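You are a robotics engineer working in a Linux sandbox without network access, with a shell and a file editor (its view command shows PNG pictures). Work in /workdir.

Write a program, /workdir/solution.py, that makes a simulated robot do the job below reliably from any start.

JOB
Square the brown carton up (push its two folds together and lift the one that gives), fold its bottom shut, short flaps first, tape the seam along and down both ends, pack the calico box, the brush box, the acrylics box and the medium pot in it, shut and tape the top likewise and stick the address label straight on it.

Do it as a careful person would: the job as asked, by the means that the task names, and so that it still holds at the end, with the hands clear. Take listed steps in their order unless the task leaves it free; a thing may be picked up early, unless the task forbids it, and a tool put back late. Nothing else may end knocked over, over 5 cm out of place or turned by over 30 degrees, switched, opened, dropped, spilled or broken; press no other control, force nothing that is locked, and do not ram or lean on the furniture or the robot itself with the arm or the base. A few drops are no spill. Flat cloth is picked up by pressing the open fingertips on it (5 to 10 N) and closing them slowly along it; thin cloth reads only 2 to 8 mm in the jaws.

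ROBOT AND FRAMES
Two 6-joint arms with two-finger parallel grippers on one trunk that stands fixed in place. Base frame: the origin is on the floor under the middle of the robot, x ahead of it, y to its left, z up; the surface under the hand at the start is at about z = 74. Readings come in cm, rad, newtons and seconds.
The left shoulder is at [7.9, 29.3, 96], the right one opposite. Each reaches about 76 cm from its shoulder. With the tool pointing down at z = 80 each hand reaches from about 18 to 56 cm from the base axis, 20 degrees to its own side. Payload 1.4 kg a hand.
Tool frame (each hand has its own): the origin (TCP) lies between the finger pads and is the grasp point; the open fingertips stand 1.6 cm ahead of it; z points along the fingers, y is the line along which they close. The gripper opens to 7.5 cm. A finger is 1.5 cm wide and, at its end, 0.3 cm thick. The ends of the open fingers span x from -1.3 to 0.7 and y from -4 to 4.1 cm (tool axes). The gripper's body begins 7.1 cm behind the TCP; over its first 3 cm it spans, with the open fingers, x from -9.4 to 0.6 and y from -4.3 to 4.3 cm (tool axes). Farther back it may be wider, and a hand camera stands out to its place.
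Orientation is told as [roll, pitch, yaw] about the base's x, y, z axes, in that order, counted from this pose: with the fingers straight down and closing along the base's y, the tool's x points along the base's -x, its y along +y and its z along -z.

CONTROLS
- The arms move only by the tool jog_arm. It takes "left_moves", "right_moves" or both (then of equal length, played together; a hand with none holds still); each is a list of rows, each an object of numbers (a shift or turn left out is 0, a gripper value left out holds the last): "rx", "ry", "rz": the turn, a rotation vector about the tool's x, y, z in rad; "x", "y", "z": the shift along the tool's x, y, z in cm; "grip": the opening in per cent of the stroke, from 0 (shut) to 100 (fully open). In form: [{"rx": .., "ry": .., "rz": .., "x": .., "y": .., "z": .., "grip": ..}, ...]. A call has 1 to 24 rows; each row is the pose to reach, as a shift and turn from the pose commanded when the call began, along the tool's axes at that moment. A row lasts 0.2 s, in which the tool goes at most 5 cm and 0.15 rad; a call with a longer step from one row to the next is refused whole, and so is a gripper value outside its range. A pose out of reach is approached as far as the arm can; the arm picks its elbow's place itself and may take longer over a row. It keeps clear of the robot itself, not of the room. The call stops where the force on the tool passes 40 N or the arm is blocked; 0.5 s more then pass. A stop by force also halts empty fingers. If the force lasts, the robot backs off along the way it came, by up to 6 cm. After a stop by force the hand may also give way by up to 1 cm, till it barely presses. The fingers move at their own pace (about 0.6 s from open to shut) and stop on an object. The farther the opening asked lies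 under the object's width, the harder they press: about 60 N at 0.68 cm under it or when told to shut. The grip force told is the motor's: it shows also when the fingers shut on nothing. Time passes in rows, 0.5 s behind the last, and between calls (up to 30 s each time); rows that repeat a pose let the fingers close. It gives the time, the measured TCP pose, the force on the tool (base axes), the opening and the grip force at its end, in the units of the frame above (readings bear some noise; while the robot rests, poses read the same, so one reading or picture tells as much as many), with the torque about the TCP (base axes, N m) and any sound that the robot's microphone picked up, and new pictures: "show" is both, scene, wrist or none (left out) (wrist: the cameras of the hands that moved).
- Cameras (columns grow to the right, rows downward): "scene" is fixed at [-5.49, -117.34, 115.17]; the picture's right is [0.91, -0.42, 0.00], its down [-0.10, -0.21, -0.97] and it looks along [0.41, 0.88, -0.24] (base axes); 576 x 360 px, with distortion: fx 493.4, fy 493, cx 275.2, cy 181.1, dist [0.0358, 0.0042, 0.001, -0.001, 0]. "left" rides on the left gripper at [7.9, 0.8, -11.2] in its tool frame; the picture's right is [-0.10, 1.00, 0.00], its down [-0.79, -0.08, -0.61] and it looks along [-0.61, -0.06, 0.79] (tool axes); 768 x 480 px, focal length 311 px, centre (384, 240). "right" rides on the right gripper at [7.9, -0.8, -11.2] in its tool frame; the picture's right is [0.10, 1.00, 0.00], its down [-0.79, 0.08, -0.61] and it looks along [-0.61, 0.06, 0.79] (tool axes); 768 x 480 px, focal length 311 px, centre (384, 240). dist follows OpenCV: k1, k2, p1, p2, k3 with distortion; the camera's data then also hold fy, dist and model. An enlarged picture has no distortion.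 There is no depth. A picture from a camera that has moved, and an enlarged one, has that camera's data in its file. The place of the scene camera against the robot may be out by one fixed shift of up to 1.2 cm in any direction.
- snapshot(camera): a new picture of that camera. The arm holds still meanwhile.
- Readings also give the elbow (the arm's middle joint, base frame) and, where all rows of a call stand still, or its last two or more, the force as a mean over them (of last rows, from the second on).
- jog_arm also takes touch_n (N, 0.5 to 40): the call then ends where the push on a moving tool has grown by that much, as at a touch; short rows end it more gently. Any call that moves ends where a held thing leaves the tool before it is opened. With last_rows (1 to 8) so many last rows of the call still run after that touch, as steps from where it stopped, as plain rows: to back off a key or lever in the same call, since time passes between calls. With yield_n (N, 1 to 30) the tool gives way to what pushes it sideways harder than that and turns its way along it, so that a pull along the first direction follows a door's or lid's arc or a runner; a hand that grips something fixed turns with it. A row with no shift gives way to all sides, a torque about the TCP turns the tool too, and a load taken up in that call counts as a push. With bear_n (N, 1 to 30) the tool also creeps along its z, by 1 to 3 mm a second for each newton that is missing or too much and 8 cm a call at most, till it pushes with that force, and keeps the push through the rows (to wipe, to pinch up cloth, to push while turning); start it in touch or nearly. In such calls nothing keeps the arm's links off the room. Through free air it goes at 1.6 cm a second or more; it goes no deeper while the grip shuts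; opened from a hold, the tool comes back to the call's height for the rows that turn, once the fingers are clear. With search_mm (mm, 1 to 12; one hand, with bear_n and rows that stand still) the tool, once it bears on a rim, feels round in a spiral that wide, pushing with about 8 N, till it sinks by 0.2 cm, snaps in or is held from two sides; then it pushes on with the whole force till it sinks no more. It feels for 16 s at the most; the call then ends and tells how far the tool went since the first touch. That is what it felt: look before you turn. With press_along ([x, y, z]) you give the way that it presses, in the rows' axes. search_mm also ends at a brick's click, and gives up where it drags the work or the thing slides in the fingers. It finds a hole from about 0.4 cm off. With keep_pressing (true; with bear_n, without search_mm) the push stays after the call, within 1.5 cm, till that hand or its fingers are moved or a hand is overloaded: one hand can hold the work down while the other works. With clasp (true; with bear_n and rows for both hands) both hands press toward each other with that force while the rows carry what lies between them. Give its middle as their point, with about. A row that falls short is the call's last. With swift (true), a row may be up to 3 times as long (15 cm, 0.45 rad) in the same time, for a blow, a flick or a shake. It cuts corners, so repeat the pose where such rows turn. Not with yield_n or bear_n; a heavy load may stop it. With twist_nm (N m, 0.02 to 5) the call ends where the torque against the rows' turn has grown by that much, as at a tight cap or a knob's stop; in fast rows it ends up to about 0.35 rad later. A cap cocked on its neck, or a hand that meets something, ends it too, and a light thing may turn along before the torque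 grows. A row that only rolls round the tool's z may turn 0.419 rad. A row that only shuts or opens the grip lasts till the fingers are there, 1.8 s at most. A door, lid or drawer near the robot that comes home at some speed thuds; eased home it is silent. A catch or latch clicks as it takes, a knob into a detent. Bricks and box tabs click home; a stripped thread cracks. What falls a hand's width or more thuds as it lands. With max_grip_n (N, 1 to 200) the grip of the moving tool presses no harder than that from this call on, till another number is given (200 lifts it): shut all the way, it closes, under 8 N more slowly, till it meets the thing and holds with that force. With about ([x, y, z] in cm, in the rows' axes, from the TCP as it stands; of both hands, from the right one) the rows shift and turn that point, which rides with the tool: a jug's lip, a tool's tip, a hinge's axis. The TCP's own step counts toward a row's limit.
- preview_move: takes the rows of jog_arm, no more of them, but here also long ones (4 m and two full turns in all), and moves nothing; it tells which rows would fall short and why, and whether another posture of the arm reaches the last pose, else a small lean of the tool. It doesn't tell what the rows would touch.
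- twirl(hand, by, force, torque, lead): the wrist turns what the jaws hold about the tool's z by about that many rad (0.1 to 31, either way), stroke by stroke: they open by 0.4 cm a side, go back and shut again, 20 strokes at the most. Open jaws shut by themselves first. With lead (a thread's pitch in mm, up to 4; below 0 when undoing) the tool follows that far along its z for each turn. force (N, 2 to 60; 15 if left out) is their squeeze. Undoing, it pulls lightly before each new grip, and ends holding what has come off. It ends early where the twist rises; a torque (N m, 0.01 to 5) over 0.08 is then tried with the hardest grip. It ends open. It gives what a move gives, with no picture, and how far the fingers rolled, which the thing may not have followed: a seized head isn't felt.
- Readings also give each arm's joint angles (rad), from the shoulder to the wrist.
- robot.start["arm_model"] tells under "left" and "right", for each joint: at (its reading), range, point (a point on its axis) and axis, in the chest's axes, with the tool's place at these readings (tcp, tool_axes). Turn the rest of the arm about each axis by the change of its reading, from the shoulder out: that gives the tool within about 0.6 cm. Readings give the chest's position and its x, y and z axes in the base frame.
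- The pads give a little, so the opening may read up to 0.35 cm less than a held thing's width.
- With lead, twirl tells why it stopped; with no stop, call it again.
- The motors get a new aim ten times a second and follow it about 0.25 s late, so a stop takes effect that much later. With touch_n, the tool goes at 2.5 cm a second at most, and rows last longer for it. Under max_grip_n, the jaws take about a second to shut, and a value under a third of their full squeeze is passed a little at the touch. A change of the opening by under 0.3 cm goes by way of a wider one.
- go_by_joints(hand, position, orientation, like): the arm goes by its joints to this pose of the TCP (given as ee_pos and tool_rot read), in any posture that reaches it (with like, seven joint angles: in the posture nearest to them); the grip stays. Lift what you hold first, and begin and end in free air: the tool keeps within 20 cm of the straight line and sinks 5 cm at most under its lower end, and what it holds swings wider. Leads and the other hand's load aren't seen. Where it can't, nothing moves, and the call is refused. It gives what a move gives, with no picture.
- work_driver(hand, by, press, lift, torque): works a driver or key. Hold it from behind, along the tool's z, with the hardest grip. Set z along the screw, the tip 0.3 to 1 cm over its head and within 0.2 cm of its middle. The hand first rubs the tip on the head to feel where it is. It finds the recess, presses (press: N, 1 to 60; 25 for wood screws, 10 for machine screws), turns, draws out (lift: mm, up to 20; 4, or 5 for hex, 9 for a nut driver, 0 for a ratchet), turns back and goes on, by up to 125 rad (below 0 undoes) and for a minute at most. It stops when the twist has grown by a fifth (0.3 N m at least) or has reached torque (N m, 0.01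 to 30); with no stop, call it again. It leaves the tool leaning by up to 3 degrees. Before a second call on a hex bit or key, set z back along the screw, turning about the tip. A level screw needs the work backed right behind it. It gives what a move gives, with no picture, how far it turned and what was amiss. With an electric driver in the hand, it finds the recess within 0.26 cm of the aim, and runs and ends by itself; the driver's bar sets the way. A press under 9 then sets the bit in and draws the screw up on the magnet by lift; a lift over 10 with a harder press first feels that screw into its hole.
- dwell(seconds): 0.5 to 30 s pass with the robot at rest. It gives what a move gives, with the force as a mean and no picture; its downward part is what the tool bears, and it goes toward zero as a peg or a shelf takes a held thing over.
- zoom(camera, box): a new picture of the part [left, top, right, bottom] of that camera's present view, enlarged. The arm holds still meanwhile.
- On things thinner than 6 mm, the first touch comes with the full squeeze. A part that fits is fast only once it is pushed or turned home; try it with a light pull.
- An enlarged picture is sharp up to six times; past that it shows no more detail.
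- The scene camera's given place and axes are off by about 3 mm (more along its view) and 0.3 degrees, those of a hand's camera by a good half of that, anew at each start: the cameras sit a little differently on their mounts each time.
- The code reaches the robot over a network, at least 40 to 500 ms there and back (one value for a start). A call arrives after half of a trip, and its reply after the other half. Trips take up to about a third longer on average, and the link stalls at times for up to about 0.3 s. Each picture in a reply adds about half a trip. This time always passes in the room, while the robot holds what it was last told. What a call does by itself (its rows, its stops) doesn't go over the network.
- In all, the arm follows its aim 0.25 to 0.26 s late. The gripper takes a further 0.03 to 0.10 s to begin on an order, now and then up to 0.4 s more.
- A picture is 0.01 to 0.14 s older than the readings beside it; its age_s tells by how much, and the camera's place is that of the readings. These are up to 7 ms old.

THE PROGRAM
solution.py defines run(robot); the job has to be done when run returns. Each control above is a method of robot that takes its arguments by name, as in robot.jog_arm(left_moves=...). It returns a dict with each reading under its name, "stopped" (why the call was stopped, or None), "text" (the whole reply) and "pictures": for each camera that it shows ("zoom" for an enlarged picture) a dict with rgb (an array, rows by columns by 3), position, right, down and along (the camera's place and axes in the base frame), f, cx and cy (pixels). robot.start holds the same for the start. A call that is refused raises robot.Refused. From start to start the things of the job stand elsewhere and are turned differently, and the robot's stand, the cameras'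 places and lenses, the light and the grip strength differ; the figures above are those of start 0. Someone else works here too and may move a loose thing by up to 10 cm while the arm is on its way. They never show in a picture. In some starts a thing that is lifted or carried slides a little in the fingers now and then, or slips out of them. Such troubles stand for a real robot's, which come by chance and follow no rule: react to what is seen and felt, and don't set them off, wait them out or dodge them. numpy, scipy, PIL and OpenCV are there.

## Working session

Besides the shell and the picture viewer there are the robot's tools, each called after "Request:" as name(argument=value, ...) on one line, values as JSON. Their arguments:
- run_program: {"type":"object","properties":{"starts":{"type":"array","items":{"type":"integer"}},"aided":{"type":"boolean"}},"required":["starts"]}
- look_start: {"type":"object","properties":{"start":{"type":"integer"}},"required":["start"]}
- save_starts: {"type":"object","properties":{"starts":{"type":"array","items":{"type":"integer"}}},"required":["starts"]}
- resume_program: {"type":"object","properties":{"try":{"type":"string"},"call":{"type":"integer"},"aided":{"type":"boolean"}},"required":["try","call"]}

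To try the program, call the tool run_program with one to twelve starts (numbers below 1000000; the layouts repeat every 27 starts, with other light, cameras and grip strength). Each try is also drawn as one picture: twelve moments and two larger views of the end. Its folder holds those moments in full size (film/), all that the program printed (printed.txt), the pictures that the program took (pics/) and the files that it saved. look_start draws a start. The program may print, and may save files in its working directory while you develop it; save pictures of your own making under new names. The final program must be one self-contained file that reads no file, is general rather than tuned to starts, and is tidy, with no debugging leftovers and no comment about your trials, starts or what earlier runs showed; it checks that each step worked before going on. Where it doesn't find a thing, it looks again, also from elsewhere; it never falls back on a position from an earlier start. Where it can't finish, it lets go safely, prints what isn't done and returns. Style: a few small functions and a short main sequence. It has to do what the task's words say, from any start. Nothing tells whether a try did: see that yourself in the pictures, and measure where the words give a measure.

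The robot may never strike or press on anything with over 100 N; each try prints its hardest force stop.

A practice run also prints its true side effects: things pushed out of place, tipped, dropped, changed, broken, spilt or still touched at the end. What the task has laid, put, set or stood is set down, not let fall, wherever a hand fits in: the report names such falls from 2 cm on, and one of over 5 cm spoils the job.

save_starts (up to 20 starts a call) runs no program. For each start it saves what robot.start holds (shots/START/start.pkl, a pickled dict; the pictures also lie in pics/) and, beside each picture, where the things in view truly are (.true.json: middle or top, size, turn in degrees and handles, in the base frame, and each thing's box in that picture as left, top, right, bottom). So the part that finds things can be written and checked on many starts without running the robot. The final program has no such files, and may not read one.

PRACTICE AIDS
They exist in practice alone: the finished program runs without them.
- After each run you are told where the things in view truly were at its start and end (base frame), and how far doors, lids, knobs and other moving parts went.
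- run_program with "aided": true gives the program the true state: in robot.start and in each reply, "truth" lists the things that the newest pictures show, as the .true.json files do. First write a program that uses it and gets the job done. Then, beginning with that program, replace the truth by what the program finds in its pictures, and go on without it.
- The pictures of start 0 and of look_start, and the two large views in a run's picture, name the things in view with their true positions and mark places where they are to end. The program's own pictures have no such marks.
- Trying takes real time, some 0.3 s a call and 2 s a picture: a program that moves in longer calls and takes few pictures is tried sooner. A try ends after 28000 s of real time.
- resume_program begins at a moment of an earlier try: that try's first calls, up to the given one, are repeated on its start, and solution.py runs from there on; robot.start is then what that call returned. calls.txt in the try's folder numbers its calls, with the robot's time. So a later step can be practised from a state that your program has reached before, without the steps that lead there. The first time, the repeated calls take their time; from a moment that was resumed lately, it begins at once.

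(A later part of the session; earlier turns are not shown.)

View /workdir/tmp/a.png

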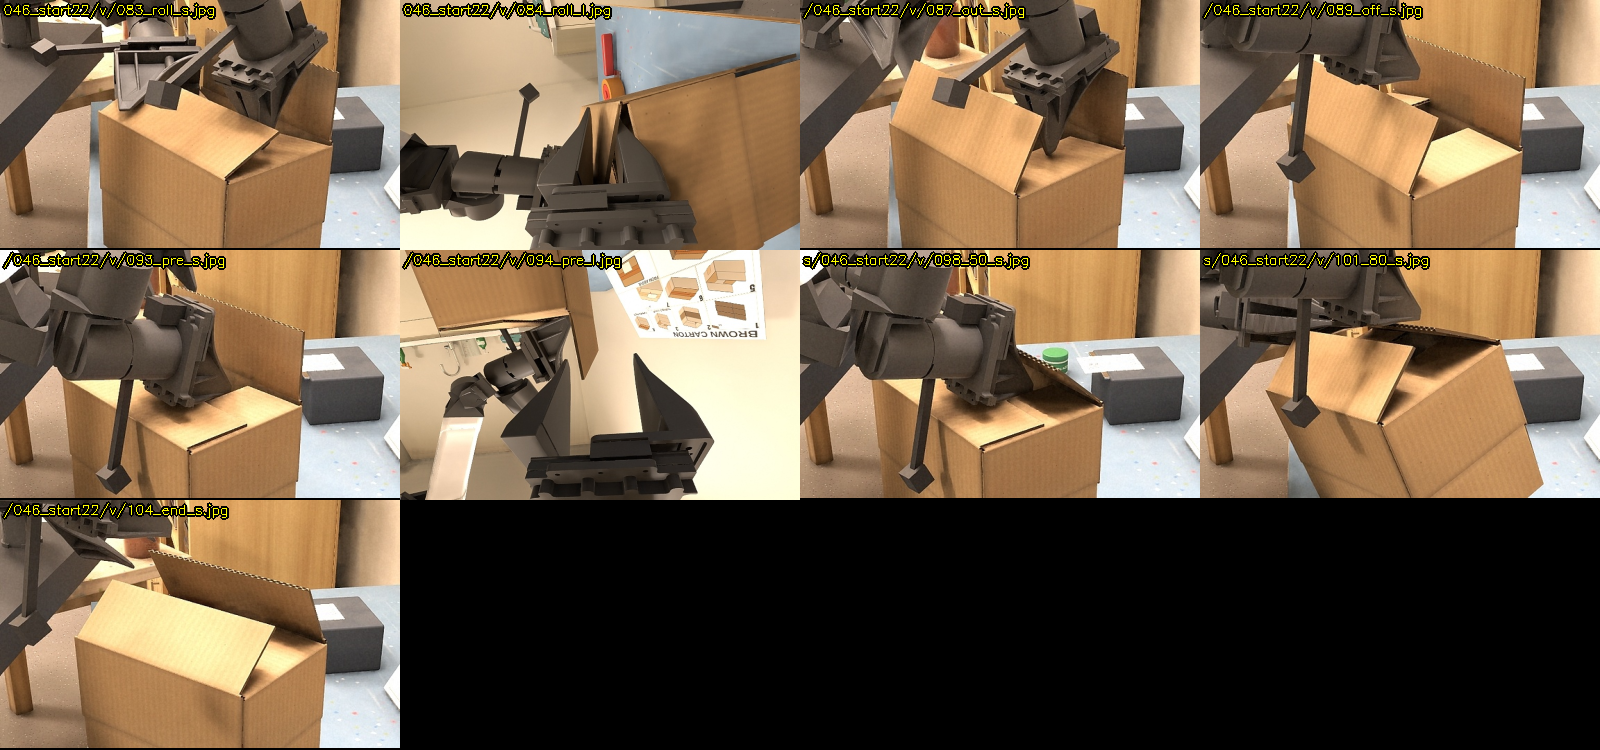

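```bash
cd /workdir && ls && cat src/a_core.py
```

```text
__pycache__
exp
mk
pics
runs
shots
show
solution.py
src
start0
tmp
tools
import itertools
import re

import cv2
import numpy as np
from scipy import sparse
from scipy.optimize import least_squares
from scipy.sparse.csgraph import connected_components
from scipy.spatial.transform import Rotation

HANDS = ('left', 'right')
TABLE = 74.0

# ---------------------------------------------------------------- geometry


def turn(axis, degrees):
    """The pose that turns about x, y or z."""
    i, j = {'x': (1, 2), 'y': (2, 0), 'z': (0, 1)}[axis]
    c, s = np.cos(np.radians(degrees)), np.sin(np.radians(degrees))
    T = np.eye(4)
    T[i, i], T[i, j], T[j, i], T[j, j] = c, -s, s, c
    return T


def shift(x=0.0, y=0.0, z=0.0):
    T = np.eye(4)
    T[:3, 3] = x, y, z
    return T


def pose(position, R):
    T = shift(*position)
    T[:3, :3] = R
    return T


def inv(T):
    return pose(-T[:3, :3].T @ T[:3, 3], T[:3, :3].T)


def apply(T, points):
    return np.asarray(points, float) @ T[:3, :3].T + T[:3, 3]


def unit(v):
    return np.asarray(v, float) / np.linalg.norm(v, axis=-1, keepdims=True)


def rotvec(R):
    return Rotation.from_matrix(R[:3, :3]).as_rotvec()


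def matrix(vector):
    return cv2.Rodrigues(np.asarray(vector, float))[0]


def blend(A, B, s):
    return pose(A[:3, 3] * (1 - s) + B[:3, 3] * s, matrix(s * rotvec(B @ inv(A))) @ A[:3, :3])


def gap(A, B):
    """Distance (cm) and angle (degrees) between two poses."""
    cosine = (np.trace(A[:3, :3].T @ B[:3, :3]) - 1) / 2
    return np.linalg.norm(A[:3, 3] - B[:3, 3]), np.degrees(np.arccos(np.clip(cosine, -1, 1)))


def wrap(degrees, period=360.0):
    return (degrees + period / 2) % period - period / 2


def heading(v):
    return np.degrees(np.arctan2(v[1], v[0]))


# ---------------------------------------------------------------- the arms

LIMITS = np.array([[-2.583, 3.019], [-1.536, 2.059], [0.30, 3.054],
                   [-1.536, 1.536], [0.035, 3.107], [-2.059, 2.059]])
FRICTION = np.radians([0.4, 1.25, 1.15, 1.05, 0.9, 0.75])   # how far each joint trails its aim
PLAY = np.radians([0.36, 0.1, 0.06, 0.38, 0.36, 0.87])      # how far each link trails its motor
STIFFNESS = np.array([8000, 8000, 8000, 1000, 1000, 1000])  # N cm per rad
TIP = np.array([-0.3, 0.0, 1.6])
DOWN = turn('y', 180)


class Unfinished(Exception):
    """A step of the job could not be done."""


class Arm:
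    """One arm's kinematics and what is known of its state."""

    def __init__(self, hand, start):
        self.hand, self.side = hand, 1 if hand == 'right' else -1
        self.base = np.array([6.0, -30.0 * self.side, 96.0])
        self.offset, self.drift, self.tip = np.zeros(6), np.zeros(3), TIP
        self.read(start)
        self.sent = self.motors
        self.relax()
        view = start['pictures'][hand]
        axes = Rotation.from_matrix(np.array([view['right'], view['down'], view['along']]).T)
        self.camera = inv(self.fk(self.motors)) @ pose(view['position'], axes.as_matrix())

    def read(self, reply):
        self.motors = np.delete(reply[self.hand + '_joint angles'], 2)
        self.width = reply[self.hand + '_gripper_width']
        self.force = np.array(reply[self.hand + '_wrist_force'])

    def relax(self):
        """Aim at where the arm is."""
        self.aim, self.goal = self.motors, self.joints
        self.lead, self.bias, self.give = np.zeros((3, 6))
        self.push = np.zeros(3)

    def row(self, aim, width):
        step = inv(self.fk(self.sent)) @ self.fk(aim)
        row = dict(zip(('x', 'y', 'z', 'rx', 'ry', 'rz'), map(float, np.r_[step[:3, 3], rotvec(step)])))
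        return row if width is None else dict(row, grip=float(np.clip(width / 0.075, 0, 100)))

    @property
    def joints(self):
        """The true joint angles: the motors', their zero errors and the gears' play."""
        return self.motors + self.offset + PLAY * np.tanh((self.motors - self.sent) / 0.01)

    @property
    def pose(self):
        return self.fk(self.joints)

    def chain(self, q):
        """The tool's pose, and a point on and the direction of each joint's axis."""
        d, s = np.degrees(q), self.side
        links = [shift(*self.base + self.drift) @ turn('z', s * d[0]), shift(2) @ turn('y', d[1]),
                 shift(z=26.4) @ turn('y', d[2]), shift(-6, 0, 24.5) @ turn('y', d[3]),
                 shift(z=7.4) @ turn('x', s * (d[4] - 90)), turn('z', s * d[5])]
        frames = np.array(list(itertools.accumulate(links, np.matmul)))
        axes = frames[range(6), :3, [2, 1, 1, 1, 0, 2]] * np.array([s, 1, 1, 1, s, s])[:, None]
        return frames[5] @ shift(4.4, 0, 16.63), frames[:, :3, 3], axes

    def fk(self, q):
        return self.chain(q)[0]

    def ik(self, T):
        """Joint angles for a pose, and the room (rad) left to the nearest limit."""
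        wrist = apply(T, [-4.4, 0, -16.63]) - self.base - self.drift
        yaw = np.arctan2(wrist[1], wrist[0])
        R = (turn('z', -np.degrees(yaw)) @ T)[:3, :3]
        pitch = np.arctan2(R[0, 2], R[2, 2]) % (2 * np.pi)
        bend = -np.arcsin(np.clip(R[1, 2], -1, 1))
        roll = np.arctan2(R[1, 0], R[1, 1])
        r = np.hypot(*wrist[:2]) - 2 - 7.4 * np.sin(pitch)
        z = wrist[2] - 7.4 * np.cos(pitch)
        upper, fore, crook = 26.4, np.hypot(24.5, 6), np.arctan2(6, 24.5)
        cosine = (r * r + z * z - upper ** 2 - fore ** 2) / (2 * upper * fore)
        elbow = np.arccos(np.clip(cosine, -1, 1))
        lift = np.arctan2(r, z) - np.arctan2(fore * np.sin(elbow), upper + fore * np.cos(elbow))
        q = np.array([self.side * yaw, lift, elbow + crook, pitch - lift - elbow - crook,
                      np.pi / 2 + self.side * bend, self.side * roll])
        motors = q - self.offset
        room = min(np.min(motors - LIMITS[:, 0]), np.min(LIMITS[:, 1] - motors))
        return q, room - 3 * max(cosine - 1, 0)

    def aim_for(self, q):
        """The motors' aim that takes the joints on to q against their friction."""
        most, give = FRICTION + PLAY, self.strain(q)
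        self.lead = np.clip(self.lead + 4 * (q - self.goal) + give - self.give, -most, most)
        self.goal, self.give = q, give
        aim = q - self.offset + self.lead + self.bias + give
        return np.clip(aim, LIMITS[:, 0] + 0.01, LIMITS[:, 1] - 0.01)

    def strain(self, q):
        """How far the soft joints give under the push that the fingertips are to exert."""
        T, points, axes = self.chain(q)
        return np.cross(axes, apply(T, self.tip) - points) @ self.push / STIFFNESS


class Rig:
    """Moves the hands along paths of true poses and takes pictures."""

    def __init__(self, robot):
        self.robot = robot
        self.arms = {hand: Arm(hand, robot.start) for hand in HANDS}
        self.left, self.right = self.arms['left'], self.arms['right']
        self.reply = robot.start

    def play(self, aims, grips=None, **options):
        """Run rows of motor aims, with jaw widths spread over them; tells what blocked the robot, or None."""
        count = max(map(len, aims.values()))
        rows = [{hand: [aims[hand][i] if hand in aims else arm.aim, None] for hand, arm in self.arms.items()}
                for i in range(count)]
        for hand, widths in (grips or {}).items():
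            widths = np.atleast_1d(widths)
            for row, s in zip(rows, np.linspace(0, 1, count)):
                row[hand][1] = np.interp(s, np.linspace(0, 1, len(widths)), widths)
        for hand, arm in self.arms.items():
            arm.aim = rows[-1][hand][0]
        while rows:
            rows = self.subdivide(rows)
            hands = [hand for hand, arm in self.arms.items() if hand in aims or np.any(arm.sent != arm.aim)]
            stopped = self.send(rows[:24], hands, **options)
            if not stopped:
                rows = rows[24:]
            elif 'left the tool' in stopped:
                done = re.search(r'row (\d+)', stopped)
                rows = rows[min(int(done[1]) if done else 24, len(rows)) - 1:]
            else:
                for hand in aims:
                    self.arms[hand].relax()
                return stopped
        return None

    def send(self, rows, hands, **options):
        moves = {hand + '_moves': [self.arms[hand].row(*row[hand]) for row in rows] for hand in hands}
        self.reply = self.robot.jog_arm(**moves, **options)
        for hand, arm in self.arms.items():
            arm.read(self.reply)
            arm.sent = arm.motors if self.reply['stopped'] else rows[-1][hand][0]
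        return self.reply['stopped']

    def subdivide(self, rows):
        """Split rows that are longer than the controller allows."""
        short, last = [], {hand: arm.sent for hand, arm in self.arms.items()}
        for row in rows:
            gaps = [gap(arm.fk(last[hand]), arm.fk(row[hand][0])) for hand, arm in self.arms.items()]
            n = int(np.max(np.array(gaps) / [4.6, 7.9])) + 1
            short += [{hand: [q + (last[hand] - q) * i / n, width] for hand, (q, width) in row.items()}
                      for i in reversed(range(n))]
            last = {hand: row[hand][0] for hand in row}
        return short

    def run_joints(self, paths, grips=None, hold=1, **options):
        aims = {hand: [self.arms[hand].aim_for(q) for q in path] for hand, path in paths.items()}
        return self.play({hand: a + a[-1:] * hold for hand, a in aims.items()}, grips, **options)

    def move(self, left=None, right=None, speed=15.0, **options):
        """Straight moves through a pose or a list of poses; two lists run in step."""
        ways = {hand: [self.arms[hand].fk(self.arms[hand].goal)] + (way if isinstance(way, list) else [way])
                for hand, way in zip(HANDS, (left, right)) if way is not None}
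        paths = {hand: [] for hand in ways}
        for k in range(1, max(map(len, ways.values()))):
            gaps = np.array([gap(way[k - 1], way[k]) for way in ways.values()])
            n = int(np.max(gaps / [0.2 * speed, min(7.0, 0.8 * speed)])) + 1
            for hand, way in ways.items():
                for i in range(n):
                    q, room = self.arms[hand].ik(blend(way[k - 1], way[k], (i + 1) / n))
                    if room < -0.12:
                        raise Unfinished(f'the {hand} hand cannot reach {way[k][:3, 3].round()}')
                    paths[hand].append(q)
        return self.run_joints(paths, **options)

    def swing(self, left=None, right=None, **options):
        """Moves by the joints to poses or joint angles."""
        ends = {hand: self.arms[hand].ik(end)[0] if np.ndim(end) == 2 else np.array(end, float)
                for hand, end in zip(HANDS, (left, right)) if end is not None}
        n = int(max(np.abs(q - self.arms[hand].goal).max() for hand, q in ends.items()) / 0.35) + 1
        return self.run_joints({hand: list(np.linspace(self.arms[hand].goal, q, n + 1)[1:])
                                for hand, q in ends.items()}, **options)

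    def settle(self, *hands, within=0.2, tries=3):
        """Correct what friction and load leave between the hands and their goals."""
        for _ in range(tries):
            aims = {}
            for hand in hands:
                arm = self.arms[hand]
                distance, angle = gap(arm.pose, arm.fk(arm.goal))
                if distance > within or angle > 6 * within:
                    miss = arm.goal - arm.joints
                    miss[np.abs(miss) < 0.002] = 0
                    arm.lead = np.where(miss == 0, arm.lead, np.sign(miss) * (FRICTION + PLAY))
                    arm.bias = arm.bias + 0.8 * miss
                    aims[hand] = [arm.aim_for(arm.goal)] * 2
            if not aims:
                return
            self.play(aims)

    def grip(self, force=200, **widths):
        return self.play({hand: [self.arms[hand].aim] * 2 for hand in widths}, widths, max_grip_n=force)

    def look(self, camera):
        picture = self.robot.snapshot(camera=camera)['pictures'][camera]
        return View(picture, self.arms.get(camera))


def hand_at(point, along, camera_side, own=TIP):
    """The tool pose with its own point at a point, the fingers along one way and the camera on another side."""
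    z = unit(along)
    y = unit(np.cross(z, camera_side))
    return pose(point, np.c_[np.cross(y, z), y, z]) @ shift(*-np.asarray(own))
```

```bash
cd /workdir && cat src/z_dev.py exp/common.py mk show && cat exp/e29.py
```

```text
# ================================================================ DEV HARNESS
import pickle, os, traceback, time
np.set_printoptions(precision=1, suppress=True, linewidth=220)
_out = None
def print(*a):
    global _out
    if _out is None: _out = open('out.txt', 'a')
    _out.write(' '.join(str(x) for x in a) + '\n'); _out.flush()
class Rec:
    def __init__(s, robot, n=0):
        s.__dict__.update(r=robot, n=n, start=robot.start, Refused=robot.Refused, truth={}, t=robot.start.get('time', 0), log=[], fresh=set())
        s.note(robot.start)
    def note(s, r):
        s.fresh = set()
        for t in r.get('truth', []):
            k = t['name'].replace('brown carton ', ''); s.truth[k] = t; s.fresh.add(k)
        s.t = r.get('time', s.t)
    def __getattr__(s, k):
        if k.startswith('__'): raise AttributeError(k)
        def call(**kw):
            s.n += 1
            r = getattr(s.r, k)(**kw); s.note(r)
            s.log.append((s.n, k, {a: b for a, b in r.items() if a not in ('pictures', 'text')}))
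            extra = [l for l in r.get('text', '').split('\n') if not l.startswith(('time', 'left_', 'right_', 'chest', 'left joints', 'right joints', 'stops so')) and 'it has an f' not in l and l]
            if extra and k != 'snapshot': print(f'   [{s.n}] !!', ' / '.join(extra)[:300])
            return r
        return call
G = {}
def state():
    R = G['rec']; T = R.truth; o = ''
    f = lambda k: (f"{T[k]['now']:.0f}" + ('' if k in R.fresh else '?')) if k in T else '-'
    if 'brown carton' in T:
        c = T['brown carton']; o += f"C{c['centre']} y{c['yaw']:.0f} t{c['tilt']}{'' if 'brown carton' in R.fresh else '?'} "
    if T:
        o += 'W ' + ' '.join(f(k + ' wall') for k in ('left', 'back', 'right'))
        for e in ('bottom', 'top'): o += f' {e[0].upper()} ' + ' '.join(k[0] + f(f'{k} {e} flap') for k in ('left', 'right', 'front', 'back'))
    return o
def say(tag, *hands):
    R = G['rec']; rig = G['rig']; o = f'[{R.n} {R.t:.0f}s] {tag}'
    for h in hands:
        a = rig.arms[{'l': 'left', 'r': 'right'}.get(h, h)]; g = a.fk(a.goal)
        o += f" | {h[0]} {a.pose[:3,3]} d{a.pose[:3,3]-g[:3,3]} a{np.degrees(rotvec(a.pose@inv(g)))} F{a.force.round(0)} w{a.width}"
    print(o, '|', state())
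def shot(tag, at=None, r=22, cams=()):
    R = G['rec']
    if at is not None:
        v = G['scene']; u = v.project(at); s = r * v.K[0, 0] / np.linalg.norm(np.array(at) - v.T[:3, 3]); s = min(s, 287)
        x, y = np.clip(u[0], s, 576 - s), np.clip(u[1], s / 1.6, 360 - s / 1.6)
        p = R.zoom(camera='scene', box=[float(b) for b in (x - s, y - s / 1.6, x + s, y + s / 1.6)])['pictures']['zoom']
        keep(tag + '_s', View(p))
    for c in cams: keep(tag + '_' + c[0], G['rig'].look({'l': 'left', 'r': 'right', 's': 'scene'}.get(c, c)))
def keep(tag, view):
    R = G['rec']; os.makedirs('v', exist_ok=True)
    cv2.imwrite(f'v/{R.n:03d}_{tag}.jpg', view.rgb[:, :, ::-1], [1, 95])
    d = dict(view.__dict__); d['arm'] = None; d['hand'] = view.arm.hand if view.arm else None; d['truth'] = {k: R.truth[k] for k in R.fresh}
    d['poses'] = {h: a.pose for h, a in G['rig'].arms.items()}; d['joints'] = {h: a.joints for h, a in G['rig'].arms.items()}; d['widths'] = {h: a.width for h, a in G['rig'].arms.items()}
    d['rgb'] = cv2.imencode('.png', view.rgb)[1]; d['free'] = cv2.imencode('.png', view.free)[1]
    d = {k: v for k, v in d.items() if not k.startswith('_')}
    pickle.dump(d, open(f'v/{R.n:03d}_{tag}.pkl', 'wb'))
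def checkpoint(name, S):
    R = G['rec']; rig = G['rig']
    pickle.dump(dict(n=R.n, arms={h: a.__dict__ for h, a in rig.arms.items()}, S=S, truth=R.truth, start=G['start']), open(f'ck_{name}.pkl', 'wb'))
    print(f'== checkpoint {name} at call {R.n}, {R.t:.0f} s, real {time.time()-G["t0"]:.0f}')
def run(robot):
    G['t0'] = time.time(); cv2.setNumThreads(1)
    ck = pickle.load(open(RESUME, 'rb')) if RESUME else None
    G['rec'] = R = Rec(robot, ck['n'] if ck else 0)
    G['start'] = R.start = ck['start'] if ck else robot.start
    G['rig'] = rig = Rig(R); G['scene'] = View(R.start['pictures']['scene']); S = {}
    if ck:
        for h, d in ck['arms'].items(): a = rig.arms[h]; a.__dict__.update({'sent': d['aim'], **d}); a.give = d.get('give', a.strain(a.goal))
        R.truth = {**ck['truth'], **R.truth}; S = ck['S']
    try:
        experiment(rig, S)
    except Exception:
        print(traceback.format_exc())
    print(f'end {R.n} calls {R.t:.0f} s real {time.time()-G["t0"]:.0f} cpu {time.process_time():.0f}')
    pickle.dump(R.log, open('log.pkl', 'wb'))
def TR(k): return G['rec'].truth[k]
def flat_frame():
    # origin: on the table under the front wall's middle; x away from the robot, y to the left
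    t=TR('front bottom flap'); c=np.array(TR('brown carton')['centre']); p=np.array(TR('back wall')['pivot'])
    y=unit((c-p)*[1,1,0]); return pose([c[0],c[1],74],np.c_[np.cross(y,[0,0,1]),y,[0,0,1]])
def tipF(arm,F,own=TIP): return apply(inv(F)@arm.pose,own).round(2).tolist()
def cam_at(arm,eye,target):
    best=None
    for a in range(0,360,20):
        z=unit(np.subtract(target,eye)); x=unit(np.cross(z,[np.cos(np.radians(a)),np.sin(np.radians(a)),0]))
        T=pose(eye,np.c_[x,np.cross(z,x),z])@turn('x',-24)@inv(arm.camera); q,room=arm.ik(T)
        low=apply(T,[[0,4,1.6],[0,-4,1.6],[-9.4,5,-7],[-9.4,-5,-7]])
        if low[:,2].min()<82: room-=5
        if best is None or room>best[0]: best=room,T
    print('room',best[0]); return best[1]
def zoomw(tag,arm,at,s=112):
    v=View(G['start']['pictures'][arm.hand],arm); u=v.project(at); u=np.clip(u,[s,s/1.6],[768-s,480-s/1.6])
    p=G['rec'].zoom(camera=arm.hand,box=[float(b) for b in (u[0]-s,u[1]-s/1.6,u[0]+s,u[1]+s/1.6)])['pictures']['zoom']; keep(tag,View(p,arm))
def spit(c,psi): return shift(*c)@turn('z',psi)@turn('y',90)   # z along the axis, x down
def truthK(end='bottom'):
    T=G['rec'].truth; R=G['rec']
    p={k:np.array(T[f'{k} {end} flap']['pivot']) for k in('left','right','front','back')}; stale=[k for k in p if f'{k} {end} flap' not in R.fresh]
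    if stale: print('stale',stale)
    c=(p['left']+p['right'])/2; h=wrap(heading(p['right']-p['left'])+45,180)-45; print('C',c,round(h)); return shift(*c[:2],74)@turn('z',h)
dirn=lambda h,p:(turn('z',h)@turn('y',p))[:3,0]
def onflap(a,r,o): s,c=np.sin(np.radians(a)),np.cos(np.radians(a)); return -r*s+o*c, r*c+o*s
#!/bin/bash
# usage: ./mk exp/file.py [checkpoint.pkl]
cd /workdir
{ echo "import os; os.environ['OPENBLAS_NUM_THREADS']='1'"; cat $(ls src/[a-y]_*.py) src/z_dev.py exp/common.py $1; if [ -n "$2" ]; then echo "RESUME='/workdir/$2'"; else echo "RESUME=None"; fi; } > solution.py
python3 -m py_compile solution.py; date +%T
[ -n "$2" ] && [ -z "$3" ] && python3 tools/dry.py
true
#!/bin/bash
# usage: ./show [cols] [width] [glob]  : montage of the last run's views + its log
cd /workdir; n=$(ls -d runs/* | tail -1 | cut -d_ -f1); date +%T
for d in ${n}_*; do echo "## $d"; cat $d/out.txt; done
python3 -c "import cv2,numpy;cv2.imwrite('tmp/a.png',numpy.zeros((20,20),'uint8'))"; f=$(ls ${n}_*/v/${3:-*}.jpg 2>/dev/null); [ -n "$f" ] && python3 tools/mont.py tmp/a.png ${1:-3} ${2:-512} $f
def experiment(rig,S):
    C=S['C']=shift(45.2,-16,74)@turn('z',-41); L,R=rig.left,rig.right; at=[45,-14,92]; H=16.8
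    def K(s,l=0): G['carton']=(C@shift(z=12.3),(s,l))
    def P(a,r,o,y): u,z=onflap(a,r,o); return np.array([11+u,y,H+z])
    def Q(a,x,r=6,o=0.8): u,z=onflap(a,r,o); return np.array([x,7.5+u,H+.4+z])
    left=lambda a: C@hand_at(P(a,4.5,0.6,-7.0)*[-1,1,1],dirn(5,30),[0,0,-1],[0.5,0,1.6])
    def jaws(s,a,r,x,o,h=0,p=30): return C@shift(0,7.5*s,H+.4)@turn('x',s*a)@hand_at([x,(.17+o)*s,r],dirn(h,p),[0,0,-1],[.5,0,1.6])
    right=lambda a: C@hand_at(P(a,5.5,0.7,np.interp(a,[0,90],[-1.5,1.5])),dirn(90,np.interp(a,[0,90,130],[40,68,75])),[0,-1,0])
    lright=lambda a,up=0: C@shift(z=up)@hand_at(Q(a,3,7.5,.35)*[1,-1,1],dirn(90,14),[0,0,-1],[0.6,0,-1.6])
    G['carton']=None; first=lambda a: jaws(-1,a,np.interp(a,[30,70,90],[-.2,1.2,2]),-6.5,np.interp(a,[60,90],[-.6,0]),22)
    rig.move([first(a) for a in range(75,91,5)],speed=7,hold=14); shot('roll',at,22,cams='l'); say('roll','l','r')
    L.push=np.zeros(3); rig.move([first(a) for a in range(80,39,-10)],grips=dict(left=[1.7,2.5])); say('back','l')
    rig.move([jaws(-1,38,2.5,-7.5,0,15),jaws(-1,38,5,-14,0,10)],grips=dict(left=4),speed=8); shot('out',at,22); say('out','l')
    R.push=np.zeros(3); rig.move([jaws(-1,20,8,-17,0),jaws(1,0,4.5,-17,0,0,20)],[right(100)@shift(z=-9),lright(38,2)]); shot('off',at,22); say('off'); C=truthK()
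    rig.move(right=lright(45),speed=6,hold=0); R.push=np.array([0,0,-8.]); rig.move(right=[lright(50),lright(60)],speed=5,hold=2); say('60','r')
    rig.move([jaws(1,0,4.5,-15,0,0,20)]*2,[lright(75),lright(90)],grips=dict(left=6),speed=6,hold=1); shot('pre',at,22,cams='l'); say('pre','l','r'); truthK(); S['C']=C; checkpoint('pre',S)
    if not G.get('dry') and TR('front bottom flap')['now']<80: return
    pinch=lambda a: jaws(1,a,4.5,-7.5,0,0,20)
    rig.move(pinch(0),speed=10); rig.grip(25,left=0); say('pinch','l')
    rig.move([pinch(a) for a in range(5,51,5)],speed=8); shot('50',at,22); say('50','l','r'); checkpoint('50',S)
    R.push=np.zeros(3); L.push=np.array([0,0,-5.]); rig.move([pinch(50)]*2,[lright(65),lright(45,1.5)]); say('lift','l')
    rig.move([pinch(a) for a in range(55,81,5)],speed=8,hold=10); shot('80',at,22); say('80','l')
    L.push=np.zeros(3); rig.move([pinch(a) for a in range(75,39,-5)],speed=8,grips=dict(left=[0.8,1.5,4])); say('open','l')
    rig.move(jaws(1,40,6,-15,0,0,20),lright(45,6)@shift(z=-6)); shot('end',at,22); say('end'); S['C']=truthK(); checkpoint('tent',S)
```

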